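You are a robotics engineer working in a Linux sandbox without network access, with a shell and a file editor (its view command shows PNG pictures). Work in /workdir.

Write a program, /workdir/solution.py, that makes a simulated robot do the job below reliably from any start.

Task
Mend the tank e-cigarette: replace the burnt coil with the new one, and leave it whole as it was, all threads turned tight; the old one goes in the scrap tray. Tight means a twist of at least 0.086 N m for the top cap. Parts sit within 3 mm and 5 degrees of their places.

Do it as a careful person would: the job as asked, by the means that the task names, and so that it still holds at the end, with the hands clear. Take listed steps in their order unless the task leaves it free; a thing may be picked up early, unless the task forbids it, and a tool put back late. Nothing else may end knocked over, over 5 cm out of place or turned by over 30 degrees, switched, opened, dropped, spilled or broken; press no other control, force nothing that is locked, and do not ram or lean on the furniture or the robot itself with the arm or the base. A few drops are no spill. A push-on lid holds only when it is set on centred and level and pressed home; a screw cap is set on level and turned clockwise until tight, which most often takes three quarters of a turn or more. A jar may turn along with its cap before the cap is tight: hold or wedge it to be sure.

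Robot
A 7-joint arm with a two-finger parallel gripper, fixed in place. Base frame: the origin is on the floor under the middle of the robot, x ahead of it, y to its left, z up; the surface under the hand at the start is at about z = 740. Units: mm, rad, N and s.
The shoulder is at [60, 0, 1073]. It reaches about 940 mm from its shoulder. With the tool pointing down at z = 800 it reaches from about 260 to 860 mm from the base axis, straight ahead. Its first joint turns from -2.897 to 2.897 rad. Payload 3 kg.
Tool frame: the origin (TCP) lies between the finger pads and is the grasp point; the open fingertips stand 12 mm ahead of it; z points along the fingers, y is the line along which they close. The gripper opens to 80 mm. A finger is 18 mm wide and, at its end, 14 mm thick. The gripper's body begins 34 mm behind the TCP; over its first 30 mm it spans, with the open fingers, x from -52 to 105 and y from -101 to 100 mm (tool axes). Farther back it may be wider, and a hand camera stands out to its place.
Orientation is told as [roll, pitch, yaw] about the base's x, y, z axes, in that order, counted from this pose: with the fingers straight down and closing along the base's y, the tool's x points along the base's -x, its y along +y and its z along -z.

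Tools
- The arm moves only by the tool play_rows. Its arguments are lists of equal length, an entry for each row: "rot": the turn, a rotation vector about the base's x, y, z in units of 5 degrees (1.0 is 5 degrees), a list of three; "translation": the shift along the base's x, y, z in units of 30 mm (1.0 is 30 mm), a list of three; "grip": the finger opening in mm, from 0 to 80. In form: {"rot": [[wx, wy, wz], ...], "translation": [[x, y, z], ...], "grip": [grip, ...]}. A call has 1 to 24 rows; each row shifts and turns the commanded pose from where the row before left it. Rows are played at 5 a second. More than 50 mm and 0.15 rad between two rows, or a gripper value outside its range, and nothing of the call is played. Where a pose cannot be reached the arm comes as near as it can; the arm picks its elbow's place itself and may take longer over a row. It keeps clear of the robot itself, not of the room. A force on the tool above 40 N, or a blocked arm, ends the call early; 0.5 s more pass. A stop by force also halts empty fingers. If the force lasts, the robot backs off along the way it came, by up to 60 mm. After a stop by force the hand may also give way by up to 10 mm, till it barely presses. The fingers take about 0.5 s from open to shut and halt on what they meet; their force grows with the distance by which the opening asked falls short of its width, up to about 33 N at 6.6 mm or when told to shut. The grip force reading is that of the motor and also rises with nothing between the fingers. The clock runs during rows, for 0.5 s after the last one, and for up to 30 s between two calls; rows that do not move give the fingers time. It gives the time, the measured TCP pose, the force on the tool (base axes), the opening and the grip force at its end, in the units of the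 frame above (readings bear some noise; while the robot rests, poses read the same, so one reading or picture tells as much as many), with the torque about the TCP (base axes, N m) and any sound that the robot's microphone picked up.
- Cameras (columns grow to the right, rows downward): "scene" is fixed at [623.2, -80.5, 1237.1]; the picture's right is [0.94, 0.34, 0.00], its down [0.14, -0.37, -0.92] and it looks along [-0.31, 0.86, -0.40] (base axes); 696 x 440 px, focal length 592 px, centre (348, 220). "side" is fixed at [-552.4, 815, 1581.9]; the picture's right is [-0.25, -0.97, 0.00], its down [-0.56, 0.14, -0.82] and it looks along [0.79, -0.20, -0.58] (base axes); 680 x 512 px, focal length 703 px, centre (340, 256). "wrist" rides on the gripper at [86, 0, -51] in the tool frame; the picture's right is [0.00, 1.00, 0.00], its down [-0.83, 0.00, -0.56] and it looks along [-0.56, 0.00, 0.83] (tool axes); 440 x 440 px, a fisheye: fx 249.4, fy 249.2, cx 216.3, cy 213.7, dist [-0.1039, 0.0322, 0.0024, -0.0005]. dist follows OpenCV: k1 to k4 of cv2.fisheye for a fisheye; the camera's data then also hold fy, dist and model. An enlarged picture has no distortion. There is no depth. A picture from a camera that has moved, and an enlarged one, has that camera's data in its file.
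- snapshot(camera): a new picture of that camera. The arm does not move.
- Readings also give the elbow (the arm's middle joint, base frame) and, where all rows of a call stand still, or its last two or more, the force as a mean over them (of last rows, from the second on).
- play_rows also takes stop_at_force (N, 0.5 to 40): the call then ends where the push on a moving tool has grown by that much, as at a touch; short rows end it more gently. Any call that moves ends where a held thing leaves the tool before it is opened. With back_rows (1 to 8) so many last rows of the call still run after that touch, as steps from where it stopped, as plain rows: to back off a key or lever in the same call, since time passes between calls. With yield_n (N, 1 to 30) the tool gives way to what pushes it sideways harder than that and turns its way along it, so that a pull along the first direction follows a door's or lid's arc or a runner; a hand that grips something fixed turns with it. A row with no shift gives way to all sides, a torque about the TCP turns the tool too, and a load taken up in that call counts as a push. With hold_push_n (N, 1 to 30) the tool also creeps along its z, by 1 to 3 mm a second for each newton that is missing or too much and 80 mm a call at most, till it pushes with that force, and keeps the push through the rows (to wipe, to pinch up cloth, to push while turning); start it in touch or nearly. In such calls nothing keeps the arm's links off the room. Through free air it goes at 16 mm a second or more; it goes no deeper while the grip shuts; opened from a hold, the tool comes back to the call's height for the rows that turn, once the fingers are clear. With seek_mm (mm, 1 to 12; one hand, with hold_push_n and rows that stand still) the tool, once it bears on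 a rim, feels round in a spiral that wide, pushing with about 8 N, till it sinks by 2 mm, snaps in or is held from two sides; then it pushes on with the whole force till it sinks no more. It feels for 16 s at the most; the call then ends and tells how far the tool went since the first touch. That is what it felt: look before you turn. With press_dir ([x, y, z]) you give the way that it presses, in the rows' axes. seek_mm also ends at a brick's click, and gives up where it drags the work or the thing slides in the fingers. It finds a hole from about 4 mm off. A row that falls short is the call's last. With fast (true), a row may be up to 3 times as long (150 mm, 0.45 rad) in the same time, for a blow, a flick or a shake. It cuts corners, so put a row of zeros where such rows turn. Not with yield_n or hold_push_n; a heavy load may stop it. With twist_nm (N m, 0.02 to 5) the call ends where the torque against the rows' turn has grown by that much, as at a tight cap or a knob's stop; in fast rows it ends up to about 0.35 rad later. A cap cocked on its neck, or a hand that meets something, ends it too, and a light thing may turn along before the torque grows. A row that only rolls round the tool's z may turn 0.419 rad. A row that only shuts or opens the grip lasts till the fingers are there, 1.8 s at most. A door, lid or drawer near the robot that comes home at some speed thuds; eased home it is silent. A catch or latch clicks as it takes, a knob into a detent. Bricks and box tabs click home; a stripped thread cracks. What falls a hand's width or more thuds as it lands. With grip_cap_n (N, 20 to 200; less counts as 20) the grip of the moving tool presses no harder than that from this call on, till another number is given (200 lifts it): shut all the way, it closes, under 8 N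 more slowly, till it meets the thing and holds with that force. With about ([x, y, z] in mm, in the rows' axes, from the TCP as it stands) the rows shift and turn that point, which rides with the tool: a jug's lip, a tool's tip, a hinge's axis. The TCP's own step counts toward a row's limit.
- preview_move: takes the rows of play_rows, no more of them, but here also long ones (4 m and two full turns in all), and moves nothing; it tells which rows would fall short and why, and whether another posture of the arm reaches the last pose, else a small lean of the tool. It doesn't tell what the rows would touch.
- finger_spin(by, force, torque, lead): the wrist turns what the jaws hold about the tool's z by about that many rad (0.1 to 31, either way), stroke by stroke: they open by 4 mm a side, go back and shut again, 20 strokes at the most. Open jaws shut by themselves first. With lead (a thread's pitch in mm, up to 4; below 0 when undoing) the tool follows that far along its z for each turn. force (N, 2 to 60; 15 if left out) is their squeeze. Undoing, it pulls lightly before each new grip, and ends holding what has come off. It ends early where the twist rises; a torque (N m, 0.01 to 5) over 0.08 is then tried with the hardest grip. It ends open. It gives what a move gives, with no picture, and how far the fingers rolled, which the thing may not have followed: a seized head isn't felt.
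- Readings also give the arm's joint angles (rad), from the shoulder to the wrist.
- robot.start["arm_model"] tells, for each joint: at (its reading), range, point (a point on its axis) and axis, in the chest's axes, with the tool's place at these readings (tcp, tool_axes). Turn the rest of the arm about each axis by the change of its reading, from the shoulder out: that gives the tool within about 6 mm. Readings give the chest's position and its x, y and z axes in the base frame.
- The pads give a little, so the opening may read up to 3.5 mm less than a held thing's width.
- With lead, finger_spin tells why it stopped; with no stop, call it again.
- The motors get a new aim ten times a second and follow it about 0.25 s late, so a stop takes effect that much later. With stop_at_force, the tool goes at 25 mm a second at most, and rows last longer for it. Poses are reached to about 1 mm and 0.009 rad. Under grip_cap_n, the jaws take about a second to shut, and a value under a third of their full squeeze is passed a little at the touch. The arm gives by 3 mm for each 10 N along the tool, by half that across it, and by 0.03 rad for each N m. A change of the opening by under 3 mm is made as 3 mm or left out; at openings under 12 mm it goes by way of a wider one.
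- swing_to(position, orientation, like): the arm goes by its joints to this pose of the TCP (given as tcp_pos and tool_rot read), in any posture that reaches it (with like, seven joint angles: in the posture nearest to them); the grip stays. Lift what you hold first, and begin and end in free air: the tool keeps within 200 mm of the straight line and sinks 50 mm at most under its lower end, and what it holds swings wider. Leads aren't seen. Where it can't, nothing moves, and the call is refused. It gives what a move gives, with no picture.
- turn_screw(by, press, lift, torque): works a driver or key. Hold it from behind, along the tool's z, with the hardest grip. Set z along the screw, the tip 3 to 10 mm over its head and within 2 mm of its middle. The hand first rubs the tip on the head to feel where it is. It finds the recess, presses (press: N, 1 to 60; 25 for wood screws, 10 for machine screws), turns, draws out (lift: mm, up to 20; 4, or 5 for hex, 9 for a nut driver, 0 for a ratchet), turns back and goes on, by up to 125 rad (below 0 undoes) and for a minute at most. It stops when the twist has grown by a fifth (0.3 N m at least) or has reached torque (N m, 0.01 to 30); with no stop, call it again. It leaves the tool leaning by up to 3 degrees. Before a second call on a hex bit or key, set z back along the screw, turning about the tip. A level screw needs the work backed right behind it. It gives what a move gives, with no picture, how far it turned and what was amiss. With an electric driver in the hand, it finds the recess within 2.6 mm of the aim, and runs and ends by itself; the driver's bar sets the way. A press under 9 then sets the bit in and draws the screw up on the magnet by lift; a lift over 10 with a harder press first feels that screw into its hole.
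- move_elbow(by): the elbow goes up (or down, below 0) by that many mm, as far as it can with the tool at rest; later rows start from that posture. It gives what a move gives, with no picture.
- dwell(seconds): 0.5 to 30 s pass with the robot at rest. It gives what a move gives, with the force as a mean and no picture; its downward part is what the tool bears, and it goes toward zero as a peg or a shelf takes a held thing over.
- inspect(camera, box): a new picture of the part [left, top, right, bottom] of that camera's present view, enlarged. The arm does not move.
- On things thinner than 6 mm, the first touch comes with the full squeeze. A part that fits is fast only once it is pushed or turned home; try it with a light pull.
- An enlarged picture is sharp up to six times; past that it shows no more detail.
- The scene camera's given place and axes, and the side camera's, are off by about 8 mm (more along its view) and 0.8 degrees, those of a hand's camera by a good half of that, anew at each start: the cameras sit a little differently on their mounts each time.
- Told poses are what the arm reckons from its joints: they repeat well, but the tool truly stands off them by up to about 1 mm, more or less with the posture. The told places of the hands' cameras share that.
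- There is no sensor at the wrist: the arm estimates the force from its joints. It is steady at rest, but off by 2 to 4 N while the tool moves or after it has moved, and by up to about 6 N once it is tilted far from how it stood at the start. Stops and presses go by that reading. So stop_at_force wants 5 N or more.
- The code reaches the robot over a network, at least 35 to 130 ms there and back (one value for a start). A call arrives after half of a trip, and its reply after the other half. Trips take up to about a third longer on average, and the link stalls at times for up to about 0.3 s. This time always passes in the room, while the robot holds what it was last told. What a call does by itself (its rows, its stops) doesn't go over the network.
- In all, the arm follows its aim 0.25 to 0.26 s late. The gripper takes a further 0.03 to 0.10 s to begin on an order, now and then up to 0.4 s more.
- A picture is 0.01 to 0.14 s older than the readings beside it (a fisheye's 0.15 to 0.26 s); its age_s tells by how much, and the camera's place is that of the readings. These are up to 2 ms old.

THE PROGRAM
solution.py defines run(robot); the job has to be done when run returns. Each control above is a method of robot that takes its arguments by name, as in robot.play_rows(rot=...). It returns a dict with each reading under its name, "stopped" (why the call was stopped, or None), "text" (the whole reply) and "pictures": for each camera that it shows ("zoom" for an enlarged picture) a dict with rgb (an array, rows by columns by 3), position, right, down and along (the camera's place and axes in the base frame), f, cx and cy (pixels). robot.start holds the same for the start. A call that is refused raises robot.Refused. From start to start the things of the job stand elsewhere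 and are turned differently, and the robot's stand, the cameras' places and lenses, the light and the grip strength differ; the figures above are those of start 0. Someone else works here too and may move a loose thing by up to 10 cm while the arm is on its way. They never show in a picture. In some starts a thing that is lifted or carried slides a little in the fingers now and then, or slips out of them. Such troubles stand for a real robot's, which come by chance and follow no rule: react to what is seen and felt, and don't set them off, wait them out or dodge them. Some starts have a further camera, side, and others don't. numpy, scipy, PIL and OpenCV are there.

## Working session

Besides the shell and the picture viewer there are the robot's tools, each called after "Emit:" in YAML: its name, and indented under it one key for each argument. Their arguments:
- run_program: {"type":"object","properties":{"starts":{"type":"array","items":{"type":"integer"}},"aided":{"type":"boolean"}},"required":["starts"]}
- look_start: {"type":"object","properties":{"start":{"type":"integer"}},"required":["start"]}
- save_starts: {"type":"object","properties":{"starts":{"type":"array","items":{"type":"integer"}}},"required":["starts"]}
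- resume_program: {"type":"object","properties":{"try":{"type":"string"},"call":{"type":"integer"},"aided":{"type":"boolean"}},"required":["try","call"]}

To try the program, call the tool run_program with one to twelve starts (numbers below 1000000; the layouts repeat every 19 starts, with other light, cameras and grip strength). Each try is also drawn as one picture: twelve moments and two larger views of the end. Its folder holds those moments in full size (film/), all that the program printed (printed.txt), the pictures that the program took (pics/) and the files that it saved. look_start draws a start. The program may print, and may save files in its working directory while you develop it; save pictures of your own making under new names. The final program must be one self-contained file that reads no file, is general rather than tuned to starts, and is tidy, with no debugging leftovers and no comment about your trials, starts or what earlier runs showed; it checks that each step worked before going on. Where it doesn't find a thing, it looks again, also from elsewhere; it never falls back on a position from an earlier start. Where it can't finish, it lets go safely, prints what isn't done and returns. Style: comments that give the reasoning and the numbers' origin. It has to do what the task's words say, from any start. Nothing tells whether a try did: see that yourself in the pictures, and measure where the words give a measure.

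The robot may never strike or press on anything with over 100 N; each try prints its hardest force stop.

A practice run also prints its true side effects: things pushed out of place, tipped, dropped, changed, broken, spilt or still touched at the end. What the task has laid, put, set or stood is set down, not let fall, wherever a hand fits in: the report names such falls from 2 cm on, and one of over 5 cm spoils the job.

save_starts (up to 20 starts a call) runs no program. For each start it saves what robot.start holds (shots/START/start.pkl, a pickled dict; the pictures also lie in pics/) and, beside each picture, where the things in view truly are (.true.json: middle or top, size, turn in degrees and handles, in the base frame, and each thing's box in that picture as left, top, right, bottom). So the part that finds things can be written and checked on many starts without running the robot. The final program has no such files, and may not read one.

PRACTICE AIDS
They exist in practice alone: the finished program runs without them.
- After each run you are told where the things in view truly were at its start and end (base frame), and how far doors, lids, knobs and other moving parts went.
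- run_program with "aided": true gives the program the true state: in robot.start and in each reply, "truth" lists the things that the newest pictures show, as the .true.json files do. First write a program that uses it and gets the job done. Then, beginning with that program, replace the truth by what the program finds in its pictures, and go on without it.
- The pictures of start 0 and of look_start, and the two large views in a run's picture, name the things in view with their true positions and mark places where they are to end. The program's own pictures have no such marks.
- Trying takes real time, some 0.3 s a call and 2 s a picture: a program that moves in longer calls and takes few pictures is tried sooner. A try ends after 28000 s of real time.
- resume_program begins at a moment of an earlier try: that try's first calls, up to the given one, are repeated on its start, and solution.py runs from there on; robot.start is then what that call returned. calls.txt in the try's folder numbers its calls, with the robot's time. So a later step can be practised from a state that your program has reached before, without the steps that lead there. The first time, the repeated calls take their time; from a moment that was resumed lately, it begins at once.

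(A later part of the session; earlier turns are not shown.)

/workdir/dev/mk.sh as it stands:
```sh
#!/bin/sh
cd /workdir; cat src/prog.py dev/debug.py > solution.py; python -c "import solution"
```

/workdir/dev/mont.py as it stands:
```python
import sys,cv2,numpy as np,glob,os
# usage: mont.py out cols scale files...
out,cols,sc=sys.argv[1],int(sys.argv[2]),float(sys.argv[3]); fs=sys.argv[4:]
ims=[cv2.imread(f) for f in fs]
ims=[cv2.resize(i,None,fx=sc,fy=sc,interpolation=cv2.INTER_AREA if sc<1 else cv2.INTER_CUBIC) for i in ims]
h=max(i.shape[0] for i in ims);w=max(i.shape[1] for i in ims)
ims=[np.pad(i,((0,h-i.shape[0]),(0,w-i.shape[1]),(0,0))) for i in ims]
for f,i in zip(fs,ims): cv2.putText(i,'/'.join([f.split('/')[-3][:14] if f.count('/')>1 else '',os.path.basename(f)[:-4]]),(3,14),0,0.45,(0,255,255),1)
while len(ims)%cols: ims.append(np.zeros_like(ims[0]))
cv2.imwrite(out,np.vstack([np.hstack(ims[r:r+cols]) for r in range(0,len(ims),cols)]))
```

```bash
cd /workdir && sed -n 830,1246p src/prog.py; cat dev/debug.py
```

```text
            corners = [(start, arm.yaw, arm.pitch), (end, yaw, pitch)]
            if (arm.pitch > 1) != (pitch > 1):
                corners.insert(1, ((start + end) / 2, azimuth(p) + YAW_BEFORE_LEVEL, 0.0))
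            across = [corners[0]] + arm.way(corners, step=12)
            if level > TABLE + 310 or all(self.room.clearance(q + body @ tool_axes(*angles).T) > 8 for q, *angles in across):
                break
        if arm.follow(arm.way([(arm.p, arm.yaw, arm.pitch), *corners, (np.array(p, float), yaw, pitch)])):
            raise Mishap("the arm was stopped on its way")

    def overviews(self, centre):
        """Carry the camera to three places over a point, high above the leaflet's board."""
        for ahead, left in ((-110, 0), (20, 130), (20, -130)):
            yaw = azimuth(centre)
            p = np.r_[(centre + ahead * heading(yaw) + left * heading(yaw + np.pi / 2))[:2], TABLE + 320]
            if self.arm.p[2] < p[2] - 5:
                self.arm.go(np.r_[self.arm.p[:2], p[2]])
            if self.arm.pitch > 1:
                self.arm.go(self.arm.p, azimuth(self.arm.p) + YAW_BEFORE_LEVEL, 0.0)
            self.arm.go(p, yaw, 0.0, step=40)
            yield self.eye.snapshot()

    # ---- finding things

    def survey(self):
        pictures = self.robot.start["pictures"].values()
        views = [View(pic, pic["position"], [pic["right"], pic["down"], pic["along"]]) for pic in pictures]
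        hints = sorted((each for view in views for each in batteries(view)), key=lambda each: -each[0])
        # Failing those, look along the arc that the arm reaches.
        for hint in [point for _, point in hints[:4]] + [600 * heading(a) for a in (0.5, -0.3, 1.3, -1.1)]:
            if self.find_tank(hint):
                break
        else:
            raise Stuck("no e-cigarette in sight")
        for view in self.overviews(self.room.base):
            self.room.add(view, self.eye)
            self.spot_tray(view)
        # Open nothing before the spare is known to be there.
        self.room.loose[NEW_COIL] = self.find(NEW_COIL)

    def find_tank(self, hint):
        for view in self.overviews(hint):
            if not self.eye.calibrate():
                continue
            for _, point in batteries(view)[:2]:
                # The tank stands 9 mm off the battery's middle, and the blue patch gives that to 15 mm.
                cap = self.eye.locate(CAP, [Pose([*point[:2], TABLE + BASE_HEIGHT + CAP.seat])], 28)
                if cap:
                    self.room = self.eye.room = Room(np.r_[cap.foot[:2], TABLE + BASE_HEIGHT])
                    return True
        return False

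    def spot_tray(self, view):
        """Note the tray's middle if the picture shows the whole of it, 110 by 80 mm and 22 high."""
        for px in view.blobs("orange"):
            rim = view.on_level(px, TABLE + 15)
            if np.isfinite(rim).all():
                middle, sides, _ = cv2.minAreaRect(rim[:, :2].astype(np.float32))
                if 68 < min(sides) < 105 and 95 < max(sides) < 135 and np.linalg.norm(middle - self.room.base[:2]) < 450:
                    self.tray = np.r_[middle, TABLE + 4]
                    return True
        return False

    def in_tray(self, point):
        return self.tray is not None and np.linalg.norm((point - self.tray)[:2]) < 50

    def find(self, part):
        """Search the table for a part: first around the tank, then farther out."""
        base, yaw = self.room.base, azimuth(self.room.base)
        for centre in [base] + [base + 230 * heading(yaw + a) for a in (np.pi, 1.9, -1.9)]:
            for view in self.overviews(centre):
                self.spot_tray(view)
                for spot in self.room.odd_spots(view, self.eye, part)[:6]:
                    guesses = resting_poses(part, spot, self.tray[2] if self.in_tray(spot) else TABLE)
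                    pose = self.eye.locate(part, guesses, 0.4 * part.length + 3, tilt=0.03)
                    if pose:
                        return pose
        raise Stuck(f"the {part.name} is nowhere in sight")

    def on_tank(self, part, reach=5):
        """Hover over the tank and look for a part on it."""
        base = self.room.base
        self.arm.set_grip(44)
        self.travel(base + (self.room.stack + 30) * UP, azimuth(base))
        return self.eye.locate(part, [Pose(base + (part.seat + rise) * UP) for rise in (0, 1.5, 3, 5)], reach, tilt=0.02)

    # ---- taking and setting down

    def hand_for(self, part, pose, grasp):
        """The TCP, yaw, pitch and opening for a grasp."""
        if stands(pose):
            pads, yaw = part.middle(pose) + (part.hold - part.length / 2) * UP, azimuth(pose.foot) + grasp.swing
        else:
            pads = pose.at(part.hold) if abs(np.sin(grasp.swing)) < 0.4 else part.middle(pose)
            yaw = np.arctan2(-pose.axis[1], -pose.axis[0]) + grasp.swing
        # The last joint's range is one full turn, with its middle 0.7 rad to the left of the arm.
        yaw = wrap_near(yaw, azimuth(pads) + 0.7)
        R = tool_axes(yaw, grasp.pitch)
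        p, outside = pads - R @ GROOVES, part.surface(pose)
        # The fingertips stay 1.8 mm over the table: the hand's height is good to 1 mm, and the table is hard.
        p[2] += max(0.0, outside[:, 2].min() + 1.8 - (p + hand_points(0) @ R.T)[:, 2].min())
        return p, yaw, grasp.pitch, np.ptp(outside @ R[:, 1]) + 14

    def choose_grasp(self, part, pose):
        """The plainest grasp that has room and is in reach. A part can go on the tank in the first one."""
        def oddness(grasp):
            askew = 0 if stands(pose) else abs(np.sin(2 * grasp.swing))
            return 0.1 * abs(grasp.swing) + 2 * abs(grasp.pitch) + 2 * askew

        grasps = sorted((Grasp(k * np.pi / 12, pitch) for k in range(-11, 13) for pitch in (0, 0.25, -0.25, 0.5, -0.5)),
                        key=oddness)
        hands = {grasp: self.hand_for(part, pose, grasp) for grasp in grasps if (part, grasp) not in self.blocked}
        # The map errs on the safe side, so in the end it is worth feeling the way down.
        for low_things, margin in ((True, 6), (True, 2), (False, 3)):
            for grasp, hand in hands.items():
                if self.room.hand_clearance(*hand, low_things) > margin and self.arm.reaches(*hand[:3]):
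                    return grasp
        raise Stuck(f"the hand has no room to take the {part.name}")

    def grab(self, part, pose, grasp):
        """Come down on a part from 40 mm above it, looking on the way, and shut the fingers."""
        arm = self.arm
        p, yaw, pitch, arm.grip = self.hand_for(part, pose, grasp)
        self.travel(p + 40 * UP, yaw, pitch)
        for above, reach in ((40, 10), (0, 4)):
            turned = [pose.moved(0, turn(a * UP), part.middle(pose)) for a in (-0.2, -0.1, 0.1, 0.2)]
            pose = self.eye.locate(part, [pose] + ([] if stands(pose) else turned), reach, tilt=0.02)
            if pose is None:
                raise Mishap(f"the {part.name} isn't where it was")
            p, new_yaw, _, opening = self.hand_for(part, pose, grasp)
            yaw = wrap_near(new_yaw, yaw)
            if above:
                arm.go(np.r_[p[:2], arm.p[2]], yaw, pitch)
                if arm.lower(arm.p[2] - p[2] - 1, 9, step=5):
                    self.blocked.add((part, grasp))
                    raise Mishap(f"the hand met something on its way down to the {part.name}")
        arm.go_exactly(p, yaw, pitch, 0.9)
        arm.set_grip(0, grip_cap_n=part.squeeze)
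        # Shutting centres the part between the pads, and may square it to them either way.
        held = pose.moved(-arm.R.T @ arm.p, arm.R.T)
        for keep in np.array([[1, 0, 1], [0, 1, 0], [1, 1, 1]]):
            axis = unit(held.axis * keep)
            squared = Pose(part.middle(held) * [1, 0, 1] - axis * part.length / 2, axis)
            if axis @ held.axis > 0.4 and -4 < arm.opening - np.ptp(part.surface(squared)[:, 1]) < 1.5:
                arm.part, arm.held = part, squared
                return
        raise Mishap(f"the fingers missed the {part.name}")

    def pick_up(self, part):
        """Take a part from the table, as it lies. Returns whether it can go on the tank in this grasp."""
        pose = self.room.loose.pop(part, None) or self.find(part)
        # Look first from close by, from the side that faces the arm.
        self.arm.grip = 60
        self.travel(np.r_[part.middle(pose)[:2], TABLE + 150], azimuth(pose.foot))
        floor = self.tray[2] if self.in_tray(pose.foot) else TABLE
        pose = self.eye.locate(part, resting_poses(part, part.middle(pose), floor), 12, tilt=0.03)
        if pose is None:
            raise Mishap(f"the {part.name} isn't where it was")
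        view = self.eye.snapshot()
        self.room.refresh(view, self.eye)
        self.room.forget(part, pose, view)
        if part is GLASS and not stands(pose) and self.choose_grasp(part, pose) != (0, 0):
            pose = part.flipped(pose)  # its ends are alike
        grasp = self.choose_grasp(part, pose)
        self.grab(part, pose, grasp)
        self.blocked.clear()
        self.arm.go(self.arm.p + 12 * UP)
        return grasp.pitch == 0 and (pose.axis[2] > 0.8 if stands(pose) else grasp.swing == 0)

    def pitch_to_rest(self):
        """The hand's pitch at which the held part stands upright, lies level, or else will fall on its side."""
        x, y, z = self.arm.held.axis
        upright = np.arctan2(x, -z)
        if abs(y) > 0.7:
            return self.arm.pitch
        for pitch in (upright, wrap_near(upright - np.pi / 2, 0), wrap_near(upright + np.pi / 2, 0)):
            if abs(pitch) < 0.8:
                return pitch
        # It is upside down. It tips over from 0.5 rad, and the palm meets the table at 0.8.
        return 0.72

    def set_down(self, places, low_things=True):
        """Set the held part down at the first of these places where the hand has room."""
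        arm, part = self.arm, self.arm.part
        self.eye.check_grip()
        pitch = self.pitch_to_rest()

        def hand_at(place, yaw):
            pose = arm.held.moved(0, tool_axes(yaw, pitch))
            return place - np.r_[part.middle(pose)[:2], part.surface(pose)[:, 2].min()]

        swings = [s * a for a in np.arange(0, 2, np.pi / 8) for s in (1, -1)]
        options = ((place, azimuth(place) + swing) for place in places for swing in swings)
        place, yaw = next(((place, yaw) for place, yaw in options if self.room.hand_clearance(
            hand_at(place, yaw), yaw, pitch, arm.opening + 16, low_things) > 5), (None, None))
        if place is None:
            raise Mishap(f"there is no room to set the {part.name} down")
        self.travel(hand_at(place, yaw) + (12 if low_things else 30) * UP, yaw, pitch)
        self.eye.check_grip()
        pitch = self.pitch_to_rest()
        p = hand_at(place, yaw)
        arm.go(p + 10 * UP, yaw, pitch)
        for _ in range(3):
            # The reading may jump by 4 N as a move begins, which can end it early.
            arm.lower(arm.p[2] - p[2] + 1, 6)
            if arm.p[2] < p[2] + 1.5:
                break
        else:
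            raise Mishap(f"something lies under the {part.name}")
        self.room.loose[part] = arm.carried
        arm.let_go()
        arm.go(arm.p + 40 * UP)

    def park(self):
        """Set the held part down on bare table near the tank, out of the way of what is still to come."""
        room, part = self.room, self.arm.part
        yaw = azimuth(room.base)
        if self.arm.pitch < 1:
            room.refresh(self.eye.snapshot(), self.eye)
        keep_off = [(other.middle(pose), 70) for other, pose in room.loose.items()]
        # Only the cap stands high enough to meet the palm as it takes a coil, or the level wrist.
        keep_off += [(pose.foot, 135) for other, pose in room.loose.items() if {part, other} == {CAP, NEW_COIL}]
        if part is CAP:
            keep_off += [(room.base - back * heading(yaw + LEVEL_YAW + np.pi), 80) for back in (120, 200, 280)]
        near = 100 if stands(self.arm.carried) else 160  # a lying part may have to be taken at any yaw
        places = [np.r_[(room.base + r * heading(yaw + np.pi + s * a))[:2], TABLE]
                  for r in range(near, 300, 25) for a in np.arange(0, 1.8, 0.25) for s in (-1, 1)]
        self.set_down([p for p in places if room.lookup(room.to_low, p)[0] > 35
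                       and all(np.linalg.norm((p - q)[:2]) > gap for q, gap in keep_off)])

    # ---- taking the tank apart

    def take_off(self, part, loosen, put_away):
        room = self.room
        under = {CAP: GLASS.seat + GLASS.length, GLASS: OLD_COIL.seat + OLD_COIL.length, OLD_COIL: 16}[part]
        gripped = False

        def attempt():
            nonlocal gripped
            pose = self.on_tank(part)
            if pose is None:
                if gripped:
                    room.stack = under
                return gripped
            self.grab(part, pose, Grasp(0, 0))
            if not gripped:
                self.home[part.seat] = pose.foot
                room.base = np.r_[pose.foot[:2], room.base[2]]
            gripped = True
            loosen()
            self.arm.go(self.arm.p + (room.base[2] + under + 10 - self.arm.carried.foot[2]) * UP, step=10)
            whole, room.stack = room.stack, under
            try:
                put_away()
            except Mishap:
                room.stack = whole  # it may have fallen back on
                raise
            return True

        self.tries(f"take off the {part.name}", attempt)

    def unscrew(self):
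        """The thread is 2.5 turns long; a call lasts a minute at most."""
        for _ in range(4):
            if "come off" in self.arm.spin(by=-20, force=25, lead=-THREAD_PITCH):
                self.arm.set_grip(0, grip_cap_n=CAP.squeeze)
                return
        self.arm.let_go()
        raise Mishap("the cap didn't come off its thread")

    def twist_out(self):
        """Free the coil from the base's bore.

        Its O-ring holds more than the battery weighs, and the battery stands loose in its holder: a straight
        pull lifts it out. Twisted to and fro under a slight lift, the coil creeps out by 2 mm a rad.
        """
        arm = self.arm
        p, yaw = arm.p, arm.yaw
        for stroke in range(1, 25):
            arm.go(p + min(1.5 + stroke, 8) * UP, yaw + stroke % 2, 0.0)
            if stroke >= 8 and stroke % 2 == 0:
                base = self.eye.locate(BASE, [Pose(self.room.base + rise * UP) for rise in range(9)], 2)
                if base and base.foot[2] < self.room.base[2] + 1.5:
                    return
        arm.lower(8, 8)
        arm.let_go()
        raise Mishap("the burnt coil sticks in the base")

    def into_tray(self):
        """Look at the tray once more from close by, as it is loose, and set the held coil in it."""
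        arm = self.arm
        pitch = self.pitch_to_rest()

        def look():
            self.travel(np.r_[self.tray[:2], max(arm.p[2], TABLE + 130)], azimuth(self.tray), pitch)
            return self.spot_tray(self.eye.snapshot())

        if self.tray is None or not look():
            if not any(self.spot_tray(view) for view in self.overviews(self.room.base)):
                raise Stuck("the scrap tray is nowhere in sight")
            look()
        self.set_down([self.tray], low_things=False)

    def scrap_old_coil(self):
        self.take_off(OLD_COIL, self.twist_out, self.into_tray)

        def attempt():
            pose = self.room.loose.get(OLD_COIL) or self.find(OLD_COIL)
            self.room.loose[OLD_COIL] = pose
            if not self.in_tray(OLD_COIL.middle(pose)):
                self.pick_up(OLD_COIL)
                self.into_tray()
            return True

        self.tries("put the burnt coil in the tray", attempt)

    # ---- building the tank up

    def put_on(self, part):
        room, arm = self.room, self.arm
        under, over = room.stack, part.seat + part.length
        maybe_on = False

        def attempt():
            nonlocal maybe_on
            pose = self.on_tank(part) if maybe_on else None
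            if pose:
                self.grab(part, pose, Grasp(0, 0))
                arm.go(arm.p + (0 if part is CAP else 12) * UP)
            else:
                room.stack, maybe_on = under, False
                while not self.pick_up(part):
                    self.park()
            room.stack, maybe_on = under, True
            try:
                if not (pose and part is CAP):
                    self.mount(part)
                if part is CAP:
                    self.screw_tight()
            finally:
                room.stack = under if arm.part else over + 5
            return self.seated(part)

        self.tries(f"put the {part.name} on", attempt)
        room.stack = over

    def mount(self, part):
        """Bring the held part over the tank, line it up by sight and lower it home."""
        arm, room, eye = self.arm, self.room, self.eye

        def hand_at(foot):
            pitch = np.arctan2(arm.held.axis[0], -arm.held.axis[2])
            yaw = azimuth(foot) + (LEVEL_YAW if pitch > 1 else 0)
            return foot - tool_axes(yaw, pitch) @ arm.held.foot, yaw, pitch

        eye.check_grip()
        # From 30 mm over the stack the camera sees the base past the held part.
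        self.travel(*hand_at(room.base + (room.stack + 30) * UP))
        for _ in range(3):
            arm.go(*hand_at(room.base + (room.stack + 30) * UP))
            below = GLASS if part is CAP else BASE
            seen = eye.locate(below, [Pose(room.base + below.seat * UP)], 5)
            if seen is None:
                raise Mishap(f"the {below.name} can't be made out under the {part.name}")
            base = seen.foot - below.seat * UP
            p, yaw, pitch = hand_at(base + (room.stack + 3) * UP)
            arm.go(p, yaw, pitch)
            if not eye.check_grip():
                raise Mishap(f"the {part.name} can't be made out in the fingers")
            arm.go_exactly(*hand_at(base + (room.stack + 3) * UP), 0.5)
            # The cap comes to rest on the start of its thread, 2.3 mm high. The coil's O-ring takes 12 N,
            # under which the arm gives by 3 mm.
            home = base[2] + part.seat + (2.3 if part is CAP else 0)
            force, give = (15, 5) if part is NEW_COIL else (7, 1.5)
            for _ in range(2):
                arm.lower(arm.carried.foot[2] - home + give, force, step=1.0)
                if arm.carried.foot[2] < home + 1.3:
                    if part is not CAP or abs(pitch) > 0.03:
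                        arm.let_go()
                        arm.go(arm.p + 25 * UP)
                    return
        raise Mishap(f"the {part.name} doesn't go home")

    def screw_tight(self):
        arm = self.arm
        if not arm.part:
            self.room.stack = CAP.seat + CAP.length + 3
            pose = self.on_tank(CAP)
            if pose is None:
                raise Mishap("the cap didn't stay on the tank")
            self.grab(CAP, pose, Grasp(0, 0))
        arm.part = None  # finger_spin ends open
        for _ in range(5):
            if "twist at the wrist rose" in arm.spin(by=20, force=25, torque=TIGHT, lead=THREAD_PITCH):
                arm.set_grip(44)
                return
        raise Mishap("the cap turns without getting tight")

    def seated(self, part):
        """Whether the part sits on the tank at its height; a coil that isn't pushed home stands 4 mm proud."""
        pose = self.on_tank(part)
        if pose is None:
            raise Mishap(f"the {part.name} isn't on the tank")
        off = pose.foot - self.home[part.seat]
        return np.hypot(*off[:2]) < 2.5 and off[2] < 1.3 and pose.axis[2] > np.cos(np.radians(4))

    def stand_clear(self):
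        self.free_hand()
        self.arm.go(np.r_[self.arm.p[:2], max(self.arm.p[2], TABLE + 300)])


def run(robot):
    job = Job(robot)
    try:
        job.mend()
    except (Stuck, Mishap, robot.Refused) as reason:
        print(f"Stopped: {reason}. Not done: {'; '.join(job.to_do)}.")
    job.stand_clear()


# ======== development only ========
import time as _t
_N=[0]; _J=[None]
import builtins as _b
def _log(*a):
    with open('log.txt','a') as f: _b.print(*a,file=f)
def print(*a):
    _log(*a)
    if not str(a[0]).startswith('Done'): _b.print(*a)
import pickle as _pk
_vi=View.__init__
def _vinit(self,pic,*a,**k):
    _vi(self,pic,*a,**k); self.raw=pic
View.__init__=_vinit
_ji=Job.__init__
def _jinit(self,robot):
    _J[0]=self; _ji(self,robot)
Job.__init__=_jinit
_bf=best_fit
def best_fit(view, model, guesses, frame, reach, slack, screen):
    t=_t.process_time(); fit=_bf(view, model, guesses, frame, reach, slack, screen); _N[0]+=1
    name=getattr(model,'name','fingers')
    _log('   fit%03d %-10s n=%d reach=%.0f foot %s axis %s edges %.2f colour %.2f  (%.1f px/mm, %.1fs)'%(_N[0],name,len(guesses),reach,fit.pose.foot.round(2),fit.pose.axis.round(3),fit.edges,fit.colour,view.scale(fit.pose.foot),_t.process_time()-t))
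    im=(255*np.clip(view.rgb/220,0,1)**.75).astype(np.uint8)[:,:,::-1].copy()
    for p in view.project(model.drawing(fit.pose,view,screen)[0]):
        if abs(p).max()<2000: cv2.circle(im,tuple(np.round(p*16).astype(int)),12,(0,255,255),-1,cv2.LINE_AA,4)
    cv2.putText(im,'%d %s %.2f %.2f'%(_N[0],name,fit.edges,fit.colour),(4,434),0,.6,(255,255,255),2)
    cv2.imwrite('fit%03d.jpg'%_N[0],im)
    j=_J[0]; a=j.arm; P=lambda q: None if q is None else (q.foot,q.axis,q.side)
    _pk.dump(dict(png=cv2.imencode('.png',view.raw['rgb'])[1],pic={k:v for k,v in view.raw.items() if k!='rgb'},eye=view.eye,axes=view.axes,gain=view.gain,name=name,
        guesses=[P(g) for g in guesses],frame=frame,reach=reach,slack=slack,fit=P(fit.pose),edges=fit.edges,colour=fit.colour,p=a.p,R=a.R,opening=a.opening,
        part=a.part and a.part.name,held=P(a.held),base=j.room and j.room.base,truth=dict(j.robot.truth),at=j.eye.at,cam=j.eye.axes),open('fit%03d.pkl'%_N[0],'wb'))
    return fit
class _Spy:
    def __init__(s,r): s.r=r; s.start=r.start; s.Refused=r.Refused; s.n=0; s.truth={}
    def __getattr__(s,k):
        f=getattr(s.r,k)
        def call(**a):
            r=f(**a); s.n+=1
            for t in r.get('truth') or []: s.truth[t['name']]=t
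            if 'tcp_pos' in r and k not in('inspect','snapshot'):
                o={x:y for x,y in a.items() if x not in('rot','translation','grip')}
                extra=' '.join(l for l in r['text'].split('\n') if not l.startswith(('time_s','tcp_pos','tool_rot','wrist_force','torque','opening','gripper_force','joint','elbow','chest','mean force')))
                _log('%3d t=%.0f %s n=%d %s p=%s q7=%.2f o=%.1f F=%s %s'%(s.n,r['time_s'],k[:6],len(a.get('grip',[])),o or '',r['tcp_pos'],r['joint angles'][6],r['opening'],r['wrist_force'],extra[:260]))
            return r
        return call
_cg=Eye.check_grip
def _check(self):
    ok=_cg(self); _log('      held',self.arm.held.foot.round(2),self.arm.held.axis.round(3),ok); return ok
Eye.check_grip=_check
_cal=Eye.calibrate
def _calib(self):
    ok=_cal(self); _log('      camera',self.at.round(2),np.degrees(Rotation.from_matrix(self.axes@CAMERA_AXES.T).as_rotvec()).round(2),ok); return ok
Eye.calibrate=_calib
_add=Room.add
def _add2(self,view,eye):
    _add(self,view,eye); cv2.imwrite('map.png',np.dstack([(self.to_tall<0)*255,self.bare*120,(self.to_low<0)*200]).astype(np.uint8)[::-1])
Room.add=_add2
_run=run
def run(robot):
    np.set_printoptions(suppress=True)
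    _run(_Spy(robot))
```

```bash
cd /workdir && dev/mk.sh && cat dev/scan.py
```

```text
import sys,re,numpy as np
for run in sys.argv[1:]:
    try: lines=open(run+'/log.txt').read().split('\n')
    except: lines=open(run+'/printed.txt').read().split('\n')
    last=None; notes=[]; mine={}; t=0
    for l in lines:
        m=re.match(r'\s*\d+ t=(\d+)',l)
        if m: t=int(m.group(1))
        if 'grip_cap_n' in l: last=None
        m=re.match(r'\s+held \[(.*?)\] \[(.*?)\] (\w+)',l)
        if m:
            h=np.array((m.group(1)+' '+m.group(2)).split(),float)
            if m.group(3)!='True': notes.append('t%d nofit'%t)
            elif last is not None and (np.linalg.norm(h[:3]-last[:3])>.7 or np.linalg.norm(h[3:]-last[3:])>.03): notes.append('t%d slid %s'%(t,(h-last).round(2)))
            last=h
        m=re.match(r'\s+fit(\d+) (\w+ ?\w*)\s+n=.*edges ([\d.]+) colour ([\d.]+)',l)
        if m and float(m.group(3))>.42 and float(m.group(4))>.25:
            k=m.group(2).strip(); e,c=mine.get(k,(1,1)); mine[k]=(min(e,float(m.group(3))),min(c,float(m.group(4))))
        if 'heard' in l: notes.append('t%d %s'%(t,re.search(r'heard: (\w+)',l).group(1)))
        if 'out of reach' in l: notes.append('t%d reach'%t)
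        if 'passed its limit' in l: notes.append('t%d FORCE'%t)
        if 'rolled' in l: notes.append('spin%s'%re.search(r'rolled: (\S+)',l).group(1)[:5])
        if l.startswith('While') or l.startswith('Stopped'): notes.append('t%d %s'%(t,l.split(': ')[1][:50]))
    print(run.split('/')[-1],'|',', '.join(notes)[:600],'|',' '.join('%s %.2f/%.2f'%(k[:3],*v) for k,v in mine.items()))
```

Emit:
run_program:
  starts: [1,7,10,12]
  aided: true

```text
start 1: the program ran to its end; ended at 366 s after 184 calls; force stops 0; side effects: none; picture: runs/027_start1/film.png
truly, at the start (base frame, mm): tank glass middle [389.0, 530.0, 846.0], turned -45.0 degrees; new coil middle [460.0, 517.0, 747.0], turned -146.0 degrees; top cap middle [389.0, 530.0, 855.0], turned -45.0 degrees; mouthpiece middle [389.0, 530.0, 877.0], turned -45.0 degrees; scrap tray top [315.0, 464.0, 744.0], turned -97.0 degrees
truly, at the end (base frame, mm): tank glass middle [389.0, 531.0, 846.0], turned -37.0 degrees; new coil middle [389.0, 531.0, 845.0], turned -64.0 degrees; top cap middle [389.0, 531.0, 855.0], turned -164.0 degrees; mouthpiece middle [389.0, 531.0, 877.0], turned -164.0 degrees; burnt coil middle [317.0, 466.0, 754.0], turned -47.0 degrees; scrap tray top [315.0, 464.0, 744.0], turned -97.0 degrees; returned e-cigarette middle [382.0, 537.0, 793.0], turned -44.0 degrees; scrap tray middle [315.0, 464.0, 751.0], turned -97.0 degrees; tank leaflet middle [628.0, 597.0, 873.0], turned -30.0 degrees; coil block middle [502.0, 403.0, 748.0], turned -45.0 degrees

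start 7: the program ran to its end; ended at 515 s after 278 calls; force stops 0; side effects: none; picture: runs/027_start7/film.png
truly, at the start (base frame, mm): tank glass middle [354.0, 566.0, 846.0], turned -45.0 degrees; new coil middle [393.0, 628.0, 747.0], turned 132.0 degrees; top cap middle [354.0, 566.0, 855.0], turned -45.0 degrees; mouthpiece middle [354.0, 566.0, 877.0], turned -45.0 degrees; scrap tray top [198.0, 721.0, 744.0], turned -45.0 degrees
truly, at the end (base frame, mm): tank glass middle [354.0, 567.0, 846.0], turned 31.0 degrees; new coil middle [354.0, 566.0, 844.0], turned -61.0 degrees; top cap middle [279.0, 473.0, 753.0], turned -76.0 degrees; mouthpiece middle [258.0, 468.0, 753.0], turned -76.0 degrees; burnt coil middle [198.0, 721.0, 754.0], turned -32.0 degrees; scrap tray top [198.0, 721.0, 744.0], turned -45.0 degrees; returned e-cigarette middle [347.0, 573.0, 793.0], turned -45.0 degrees; coil block middle [467.0, 438.0, 748.0], turned -45.0 degrees; scrap tray middle [198.0, 721.0, 751.0], turned -45.0 degrees
While trying to put the top cap on: the top cap slipped out of the fingers.
While trying to put the top cap on: the top cap isn't where it was.
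While trying to put the top cap on: the top cap isn't where it was.
While trying to put the top cap on: the top cap isn't where it was.
While trying to put the top cap on: the top cap isn't where it was.
While trying to put the top cap on: the top cap isn't where it was.
Stopped: couldn't put the top cap on. Not done: screw the top cap tight.

start 10: the program ran to its end; ended at 348 s after 163 calls; force stops 0; side effects: none; picture: runs/027_start10/film.png
truly, at the start (base frame, mm): tank glass middle [600.0, 100.0, 846.0], turned -90.0 degrees; new coil middle [479.0, -54.0, 747.0], turned 172.0 degrees; top cap middle [600.0, 100.0, 855.0], turned -90.0 degrees; mouthpiece middle [600.0, 100.0, 877.0], turned -90.0 degrees; scrap tray top [600.0, 320.0, 744.0], turned -90.0 degrees; returned e-cigarette middle [600.0, 109.0, 793.0], turned -90.0 degrees; coil block middle [590.0, -70.0, 748.0], turned -90.0 degrees
truly, at the end (base frame, mm): tank glass middle [600.0, 100.0, 846.0], turned -15.0 degrees; new coil middle [600.0, 100.0, 845.0], turned -115.0 degrees; top cap middle [600.0, 100.0, 855.0], turned 74.0 degrees; mouthpiece middle [600.0, 100.0, 877.0], turned 74.0 degrees; burnt coil middle [602.0, 320.0, 754.0], turned -64.0 degrees; scrap tray top [600.0, 320.0, 744.0], turned -90.0 degrees; returned e-cigarette middle [600.0, 109.0, 793.0], turned -89.0 degrees; tank leaflet middle [847.0, 181.0, 873.0], turned -73.0 degrees; coil block middle [590.0, -70.0, 748.0], turned -90.0 degrees; scrap tray middle [600.0, 320.0, 751.0], turned -90.0 degrees

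start 12: the program ran to its end; ended at 349 s after 160 calls; force stops 0; side effects: none; picture: runs/027_start12/film.png
truly, at the start (base frame, mm): tank glass middle [424.0, 566.0, 846.0], turned -45.0 degrees; new coil middle [433.0, 397.0, 747.0], turned 98.0 degrees; top cap middle [424.0, 566.0, 855.0], turned -45.0 degrees; mouthpiece middle [424.0, 566.0, 877.0], turned -45.0 degrees; scrap tray top [269.0, 721.0, 744.0], turned -45.0 degrees
truly, at the end (base frame, mm): tank glass middle [424.0, 566.0, 846.0], turned -22.0 degrees; new coil middle [424.0, 566.0, 844.0], turned -65.0 degrees; top cap middle [424.0, 566.0, 855.0], turned 113.0 degrees; mouthpiece middle [424.0, 566.0, 877.0], turned 113.0 degrees; burnt coil middle [269.0, 721.0, 754.0], turned -56.0 degrees; scrap tray top [269.0, 721.0, 744.0], turned -45.0 degrees; returned e-cigarette middle [418.0, 572.0, 793.0], turned -44.0 degrees; coil block middle [537.0, 438.0, 748.0], turned -45.0 degrees; scrap tray middle [269.0, 721.0, 751.0], turned -45.0 degrees; tank leaflet middle [610.0, 844.0, 873.0], turned -45.0 degrees
```

```bash
cd /workdir && python dev/scan.py runs/027_*; grep -n "Done: set the glass" runs/027_start7/log.txt; awk '/Done: set the glass/{f=1} f' runs/027_start7/log.txt | cut -c1-330 | head -70
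```

```text
027_start1 | spin-16.4, t144 pop, t218 snap, spin15.77 | fin 0.97/0.95 top 0.70/0.61 new 0.67/0.38 gla 0.78/0.78 bur 0.79/0.72 bas 0.72/0.41
027_start10 | spin-16.5, t152 pop, t165 slid [ 0.06  0.    0.7  -0.    0.    0.  ], t202 snap, spin15.98 | fin 0.91/0.97 top 0.74/0.83 new 0.64/0.66 gla 0.76/0.56 bur 0.77/1.00 bas 0.74/0.92
027_start12 | spin-16.4, t154 pop, t206 snap, spin15.79 | fin 0.87/0.97 top 0.73/0.94 new 0.53/0.58 gla 0.72/0.79 bur 0.79/0.98 bas 0.76/0.59
027_start7 | spin-16.4, t162 pop, t245 snap, t308 thud, t308 the top cap slipped out of the fingers., t342 the top cap isn't where it was., t378 the top cap isn't where it was., t412 the top cap isn't where it was., t445 the top cap isn't where it was., t506 the top cap isn't where it was., t512 couldn't put the top cap on. Not done | fin 0.93/0.95 top 0.43/0.79 new 0.58/0.55 gla 0.68/0.68 bur 0.81/1.00 bas 0.76/0.65
168:Done: set the glass on
Done: set the glass on
166 t=293 play_r n=7  p=[307.3, 476.1, 890.4] q7=0.10 o=60.1 F=[0.8, 0.3, -1.0] 
   fit046 top cap    n=74 reach=12 foot [308.06 475.67 739.49] axis [-0.004  0.004  1.   ] edges 0.71 colour 0.95  (4.7 px/mm, 2.7s)
170 t=298 play_r n=6  p=[307.9, 475.9, 812.5] q7=0.19 o=40.3 F=[1.3, 0.7, -1.7] 
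   fit047 top cap    n=1 reach=10 foot [307.84 476.18 739.55] axis [-0.003  0.003  1.   ] edges 0.74 colour 0.96  (4.8 px/mm, 0.1s)
172 t=300 play_r n=2  p=[308.3, 477.2, 812.6] q7=0.19 o=40.3 F=[0.1, -0.3, -1.4] 
173 t=302 play_r n=8 {'stop_at_force': 9} p=[308.1, 476.5, 774.5] q7=0.22 o=40.3 F=[0.1, 1.1, -0.5] 
   fit048 top cap    n=1 reach=4 foot [307.72 476.33 739.38] axis [-0.003  0.001  1.   ] edges 0.83 colour 0.95  (4.5 px/mm, 0.1s)
175 t=303 play_r n=2  p=[308.1, 476.7, 772.6] q7=0.21 o=40.3 F=[0.6, 1.2, -1.9] 
176 t=304 play_r n=3 {'grip_cap_n': 33} p=[308.0, 476.7, 772.6] q7=0.21 o=25.1 F=[0.5, 1.2, -2.0] 
177 t=305 play_r n=2  p=[308.2, 476.5, 784.6] q7=0.21 o=25.1 F=[2.3, 0.6, -1.5] 
   fit049 top cap    n=3 reach=4 foot [307.93 476.04 751.42] axis [-0.003  0.004  1.   ] edges 0.70 colour 0.95  (4.2 px/mm, 0.2s)
      held [ 0.53 -0.07 33.18] [-0.002  0.008 -1.   ] True
179 t=308 play_r n=11  p=[331.2, 523.0, 922.0] q7=0.11 o=0.0 F=[0.4, 0.4, -0.5] heard: thud stopped in row 8: the held thing left the tool; the commanded pose is now the measured one
While trying to put the top cap on: the top cap slipped out of the fingers.
180 t=309 play_r n=3  p=[331.3, 522.6, 921.6] q7=0.11 o=13.9 F=[0.7, 0.3, -0.3] 
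181 t=310 play_r n=3  p=[330.9, 522.8, 967.7] q7=0.08 o=13.9 F=[1.4, 0.1, -1.6] 
182 t=312 play_r n=3  p=[331.0, 522.9, 967.7] q7=0.08 o=43.9 F=[1.3, 0.2, -1.7] 
183 t=313 play_r n=6  p=[353.3, 565.7, 922.2] q7=0.13 o=43.9 F=[0.3, 1.3, -1.7] 
   fit050 top cap    n=4 reach=5 foot [349.08 560.29 838.06] axis [0.002 0.    1.   ] edges 0.18 colour 0.00  (5.8 px/mm, 0.3s)
185 t=315 play_r n=6  p=[353.7, 565.0, 1060.4] q7=0.08 o=43.9 F=[2.1, 1.9, -1.0] 
186 t=317 play_r n=4  p=[301.9, 467.6, 1060.0] q7=-0.02 o=43.9 F=[1.0, 1.1, -1.7] 
   fit051 top cap    n=74 reach=23 foot [ -41.36 1077.44  748.88] axis [-0.525 -0.828  0.197] edges 0.26 colour 1.00  (0.9 px/mm, 2.8s)
   fit052 top cap    n=74 reach=23 foot [-150.75  970.16  749.21] axis [0.964 0.185 0.19 ] edges 0.22 colour 1.00  (1.2 px/mm, 2.7s)
   fit053 top cap    n=74 reach=23 foot [297.24 472.7  752.61] axis [-0.98  -0.199  0.008] edges 0.39 colour 0.93  (3.4 px/mm, 2.8s)
   fit054 top cap    n=74 reach=23 foot [444.23 433.31 749.12] axis [0.66  0.727 0.191] edges 0.27 colour 0.00  (2.9 px/mm, 2.9s)
   fit055 top cap    n=74 reach=23 foot [337.13 560.53 749.2 ] axis [ 0.643 -0.743  0.183] edges 0.25 colour 0.97  (3.6 px/mm, 3.0s)
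   fit056 top cap    n=74 reach=23 foot [335.71 894.41 740.  ] axis [0. 0. 1.] edges 0.00 colour 0.00  (2.0 px/mm, 0.9s)
194 t=335 play_r n=6  p=[247.2, 643.5, 1060.2] q7=0.32 o=43.9 F=[0.9, 1.0, -0.6] 
   fit057 top cap    n=74 reach=23 foot [297.44 474.33 748.59] axis [-0.964 -0.189  0.187] edges 0.44 colour 0.96  (1.9 px/mm, 2.9s)
197 t=342 play_r n=14  p=[272.9, 470.0, 889.7] q7=0.15 o=60.1 F=[1.0, 2.1, -1.5] 
   fit058 top cap    n=74 reach=12 foot [296.56 473.98 752.56] axis [-0.979 -0.205  0.002] edges 0.39 colour 0.92  (4.7 px/mm, 2.8s)
While trying to put the top cap on: the top cap isn't where it was.
199 t=346 play_r n=3  p=[272.9, 470.1, 889.9] q7=0.15 o=73.9 F=[1.0, 2.1, -1.4] 
200 t=347 play_r n=3  p=[273.2, 469.8, 935.1] q7=0.08 o=73.9 F=[0.6, 1.6, -1.5] 
201 t=349 play_r n=6  p=[272.8, 469.5, 1060.0] q7=0.00 o=73.9 F=[1.2, 1.8, -1.9] 
202 t=350 play_r n=2  p=[303.0, 468.1, 1059.8] q7=-0.02 o=73.9 F=[1.2, 1.1, -1.8] 
   fit059 top cap    n=74 reach=23 foot [-129.44  990.36  749.23] axis [0.965 0.182 0.189] edges 0.23 colour 1.00  (1.1 px/mm, 2.8s)
   fit060 top cap    n=74 reach=23 foot [ -68.07 1051.86  749.08] axis [-0.181 -0.965  0.189] edges 0.26 colour 1.00  (1.0 px/mm, 2.8s)
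   fit061 top cap    n=74 reach=23 foot [295.9  477.68 752.74] axis [-0.953 -0.302  0.004] edges 0.36 colour 0.90  (3.4 px/mm, 3.0s)
   fit062 top cap    n=74 reach=23 foot [443.21 449.13 753.4 ] axis [ 0.65  -0.759 -0.015] edges 0.24 colour 0.00  (2.9 px/mm, 3.2s)
   fit063 top cap    n=74 reach=23 foot [255.71 940.41 740.  ] axis [0. 0. 1.] edges 0.00 colour 0.00  (1.7 px/mm, 0.8s)
   fit064 top cap    n=74 reach=23 foot [333.93 560.5  753.13] axis [ 0.741 -0.671 -0.005] edges 0.26 colour 0.98  (3.6 px/mm, 2.9s)
210 t=368 play_r n=6  p=[246.4, 642.8, 1059.5] q7=0.31 o=73.9 F=[0.2, 0.7, -1.5] 
   fit065 top cap    n=74 reach=23 foot [287.29 627.12 749.39] axis [ 0.651 -0.738  0.174] edges 0.20 colour 0.97  (3.0 px/mm, 3.0s)
   fit066 top cap    n=74 reach=23 foot [296.52 474.01 748.56] axis [-0.964 -0.188  0.188] edges 0.43 colour 0.95  (1.9 px/mm, 3.1s)
214 t=378 play_r n=14  p=[272.3, 469.3, 890.5] q7=0.15 o=60.1 F=[0.6, 1.3, -2.0] 
   fit067 top cap    n=74 reach=12 foot [296.23 474.23 752.64] axis [-0.978 -0.209  0.003] edges 0.41 colour 0.95  (4.7 px/mm, 2.7s)
While trying to put the top cap on: the top cap isn't where it was.
216 t=382 play_r n=3  p=[272.4, 469.4, 890.7] q7=0.15 o=73.9 F=[0.6, 1.4, -2.0] 
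217 t=384 play_r n=3  p=[272.5, 469.7, 935.8] q7=0.10 o=73.9 F=[1.2, 1.3, -1.2] 
218 t=385 play_r n=6  p=[272.4, 469.3, 1059.6] q7=0.01 o=73.9 F=[-0.6, 1.6, -2.3] 
219 t=386 play_r n=2  p=[302.2, 467.5, 1059.7] q7=-0.03 o=73.9 F=[0.8, 0.7, -0.5] 
   fit068 top cap    n=74 reach=23 foot [ -73.53 1045.16  749.05] axis [-0.192 -0.963  0.19 ] edges 0.24 colour 1.00  (1.0 px/mm, 3.1s)
   fit069 top cap    n=74 reach=23 foot [-141.14  977.12  749.2 ] axis [0.964 0.19  0.188] edges 0.25 colour 1.00  (1.1 px/mm, 2.8s)
   fit070 top cap    n=74 reach=23 foot [297.06 473.38 752.65] axis [-0.977 -0.215  0.001] edges 0.41 colour 0.91  (3.4 px/mm, 3.1s)
   fit071 top cap    n=74 reach=23 foot [443.16 449.   753.16] axis [ 0.654 -0.756 -0.008] edges 0.26 colour 0.00  (2.8 px/mm, 3.2s)
   fit072 top cap    n=74 reach=23 foot [247.71 940.41 740.  ] axis [0. 0. 1.] edges 0.00 colour 0.00  (1.7 px/mm, 0.8s)
   fit073 top cap    n=74 reach=23 foot [333.35 559.08 753.2 ] axis [ 0.774 -0.633  0.002] edges 0.25 colour 0.98  (3.6 px/mm, 2.8s)
227 t=405 play_r n=6  p=[247.5, 642.9, 1060.6] q7=0.33 o=73.9 F=[1.7, 0.5, -1.7] 
   fit074 top cap    n=74 reach=23 foot [297.64 473.88 748.52] axis [-0.963 -0.189  0.191] edges 0.45 colour 0.96  (1.9 px/mm, 3.0s)
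230 t=412 play_r n=14  p=[273.0, 469.4, 889.6] q7=0.15 o=60.1 F=[2.0, 0.5, -0.7] 
   fit075 top cap    n=74 reach=12 foot [296.37 474.14 752.61] axis [-0.978 -0.208  0.001] edges 0.41 colour 0.93  (4.7 px/mm, 2.9s)
While trying to put the top cap on: the top cap isn't where it was.
232 t=416 play_r n=3  p=[273.1, 469.4, 889.8] q7=0.15 o=73.9 F=[2.0, 0.5, -0.7] 
233 t=417 play_r n=3  p=[273.3, 469.5, 935.2] q7=0.09 o=73.9 F=[0.9, 1.1, -2.0] 
234 t=419 play_r n=6  p=[272.9, 469.6, 1060.2] q7=0.00 o=73.9 F=[0.7, 1.8, -1.7] 
235 t=420 play_r n=2  p=[303.4, 467.6, 1059.7] q7=-0.03 o=73.9 F=[0.8, 0.7, -0.8] 
   fit076 top cap    n=74 reach=23 foot [-114.15 1007.5   748.95] axis [-0.178 -0.965  0.192] edges 0.26 colour 1.00  (1.1 px/mm, 2.9s)
   fit077 top cap    n=74 reach=23 foot [ -58.3  1062.59  749.1 ] axis [-0.19  -0.963  0.188] edges 0.23 colour 1.00  (1.0 px/mm, 3.1s)
```

View /workdir/runs/027_start7/film.png

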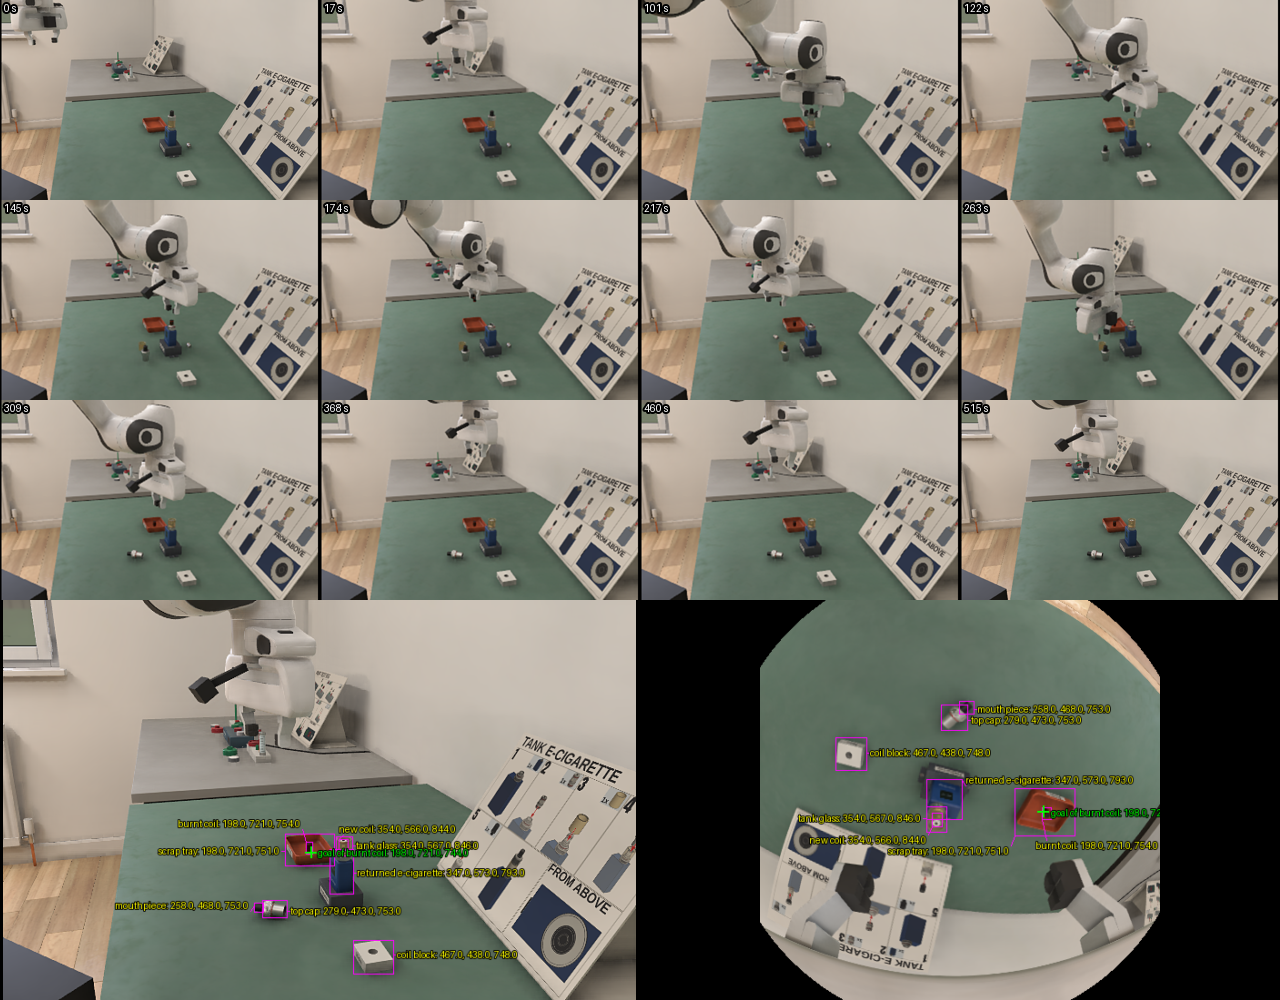

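```bash
cd /workdir && cat dev/rp.py; python dev/mont.py /tmp/m.png 3 1 runs/027_start7/fit058.jpg runs/027_start7/fit053.jpg runs/027_start7/fit057.jpg; cat runs/027_start7/printed.txt | tail -5; ls runs/027_start7 | grep -v fit; grep -n "" runs/027_start7/calls.txt | sed -n 175,186p | cut -c1-200
```

```text
"""offline replay helpers"""
import sys,pickle,glob,cv2,numpy as np
sys.path.insert(0,'/workdir/src'); import prog; from prog import *
np.set_printoptions(suppress=True,precision=2,linewidth=200)
PARTS={p.name:p for p in (BASE,NEW_COIL,OLD_COIL,GLASS,CAP)}
class FA: pass
def view_of(d,eye=None,axes=None):
    pic=dict(d['pic']); pic['rgb']=cv2.imdecode(d['png'],1)
    return View(pic,d['eye'] if eye is None else eye,d['axes'] if axes is None else axes,d['gain'])
def eye_of(d):
    a=FA(); a.p,a.R,a.opening=d['p'],d['R'],d['opening']; a.part=PARTS.get(d.get('part'))
    if a.part: a.held=Pose(*d['held']); a.carried=a.held.moved(a.p,a.R)
    e=Eye.__new__(Eye); e.arm=a; e.at=d['at']; e.axes=d['cam']; e.room=None
    if d.get('base') is not None: e.room=FA(); e.room.base=d['base']
    return e
def L(f): return pickle.load(open(f,'rb'))
While trying to put the top cap on: the top cap isn't where it was.
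While trying to put the top cap on: the top cap isn't where it was.
While trying to put the top cap on: the top cap isn't where it was.
While trying to put the top cap on: the top cap isn't where it was.
Stopped: couldn't put the top cap on. Not done: screw the top cap tight.
calls.txt
film
film.png
log.txt
map.png
pics
printed.txt
solution.py
175:175 302.9 s play_rows
176:176 304.2 s play_rows
177:177 305.2 s play_rows
178:178 305.3 s inspect
179:179 307.5 s play_rows
180:180 308.9 s play_rows
181:181 310.1 s play_rows
182:182 311.5 s play_rows
183:183 313.3 s play_rows
184:184 313.4 s inspect
185:185 315.4 s play_rows
186:186 316.8 s play_rows
```

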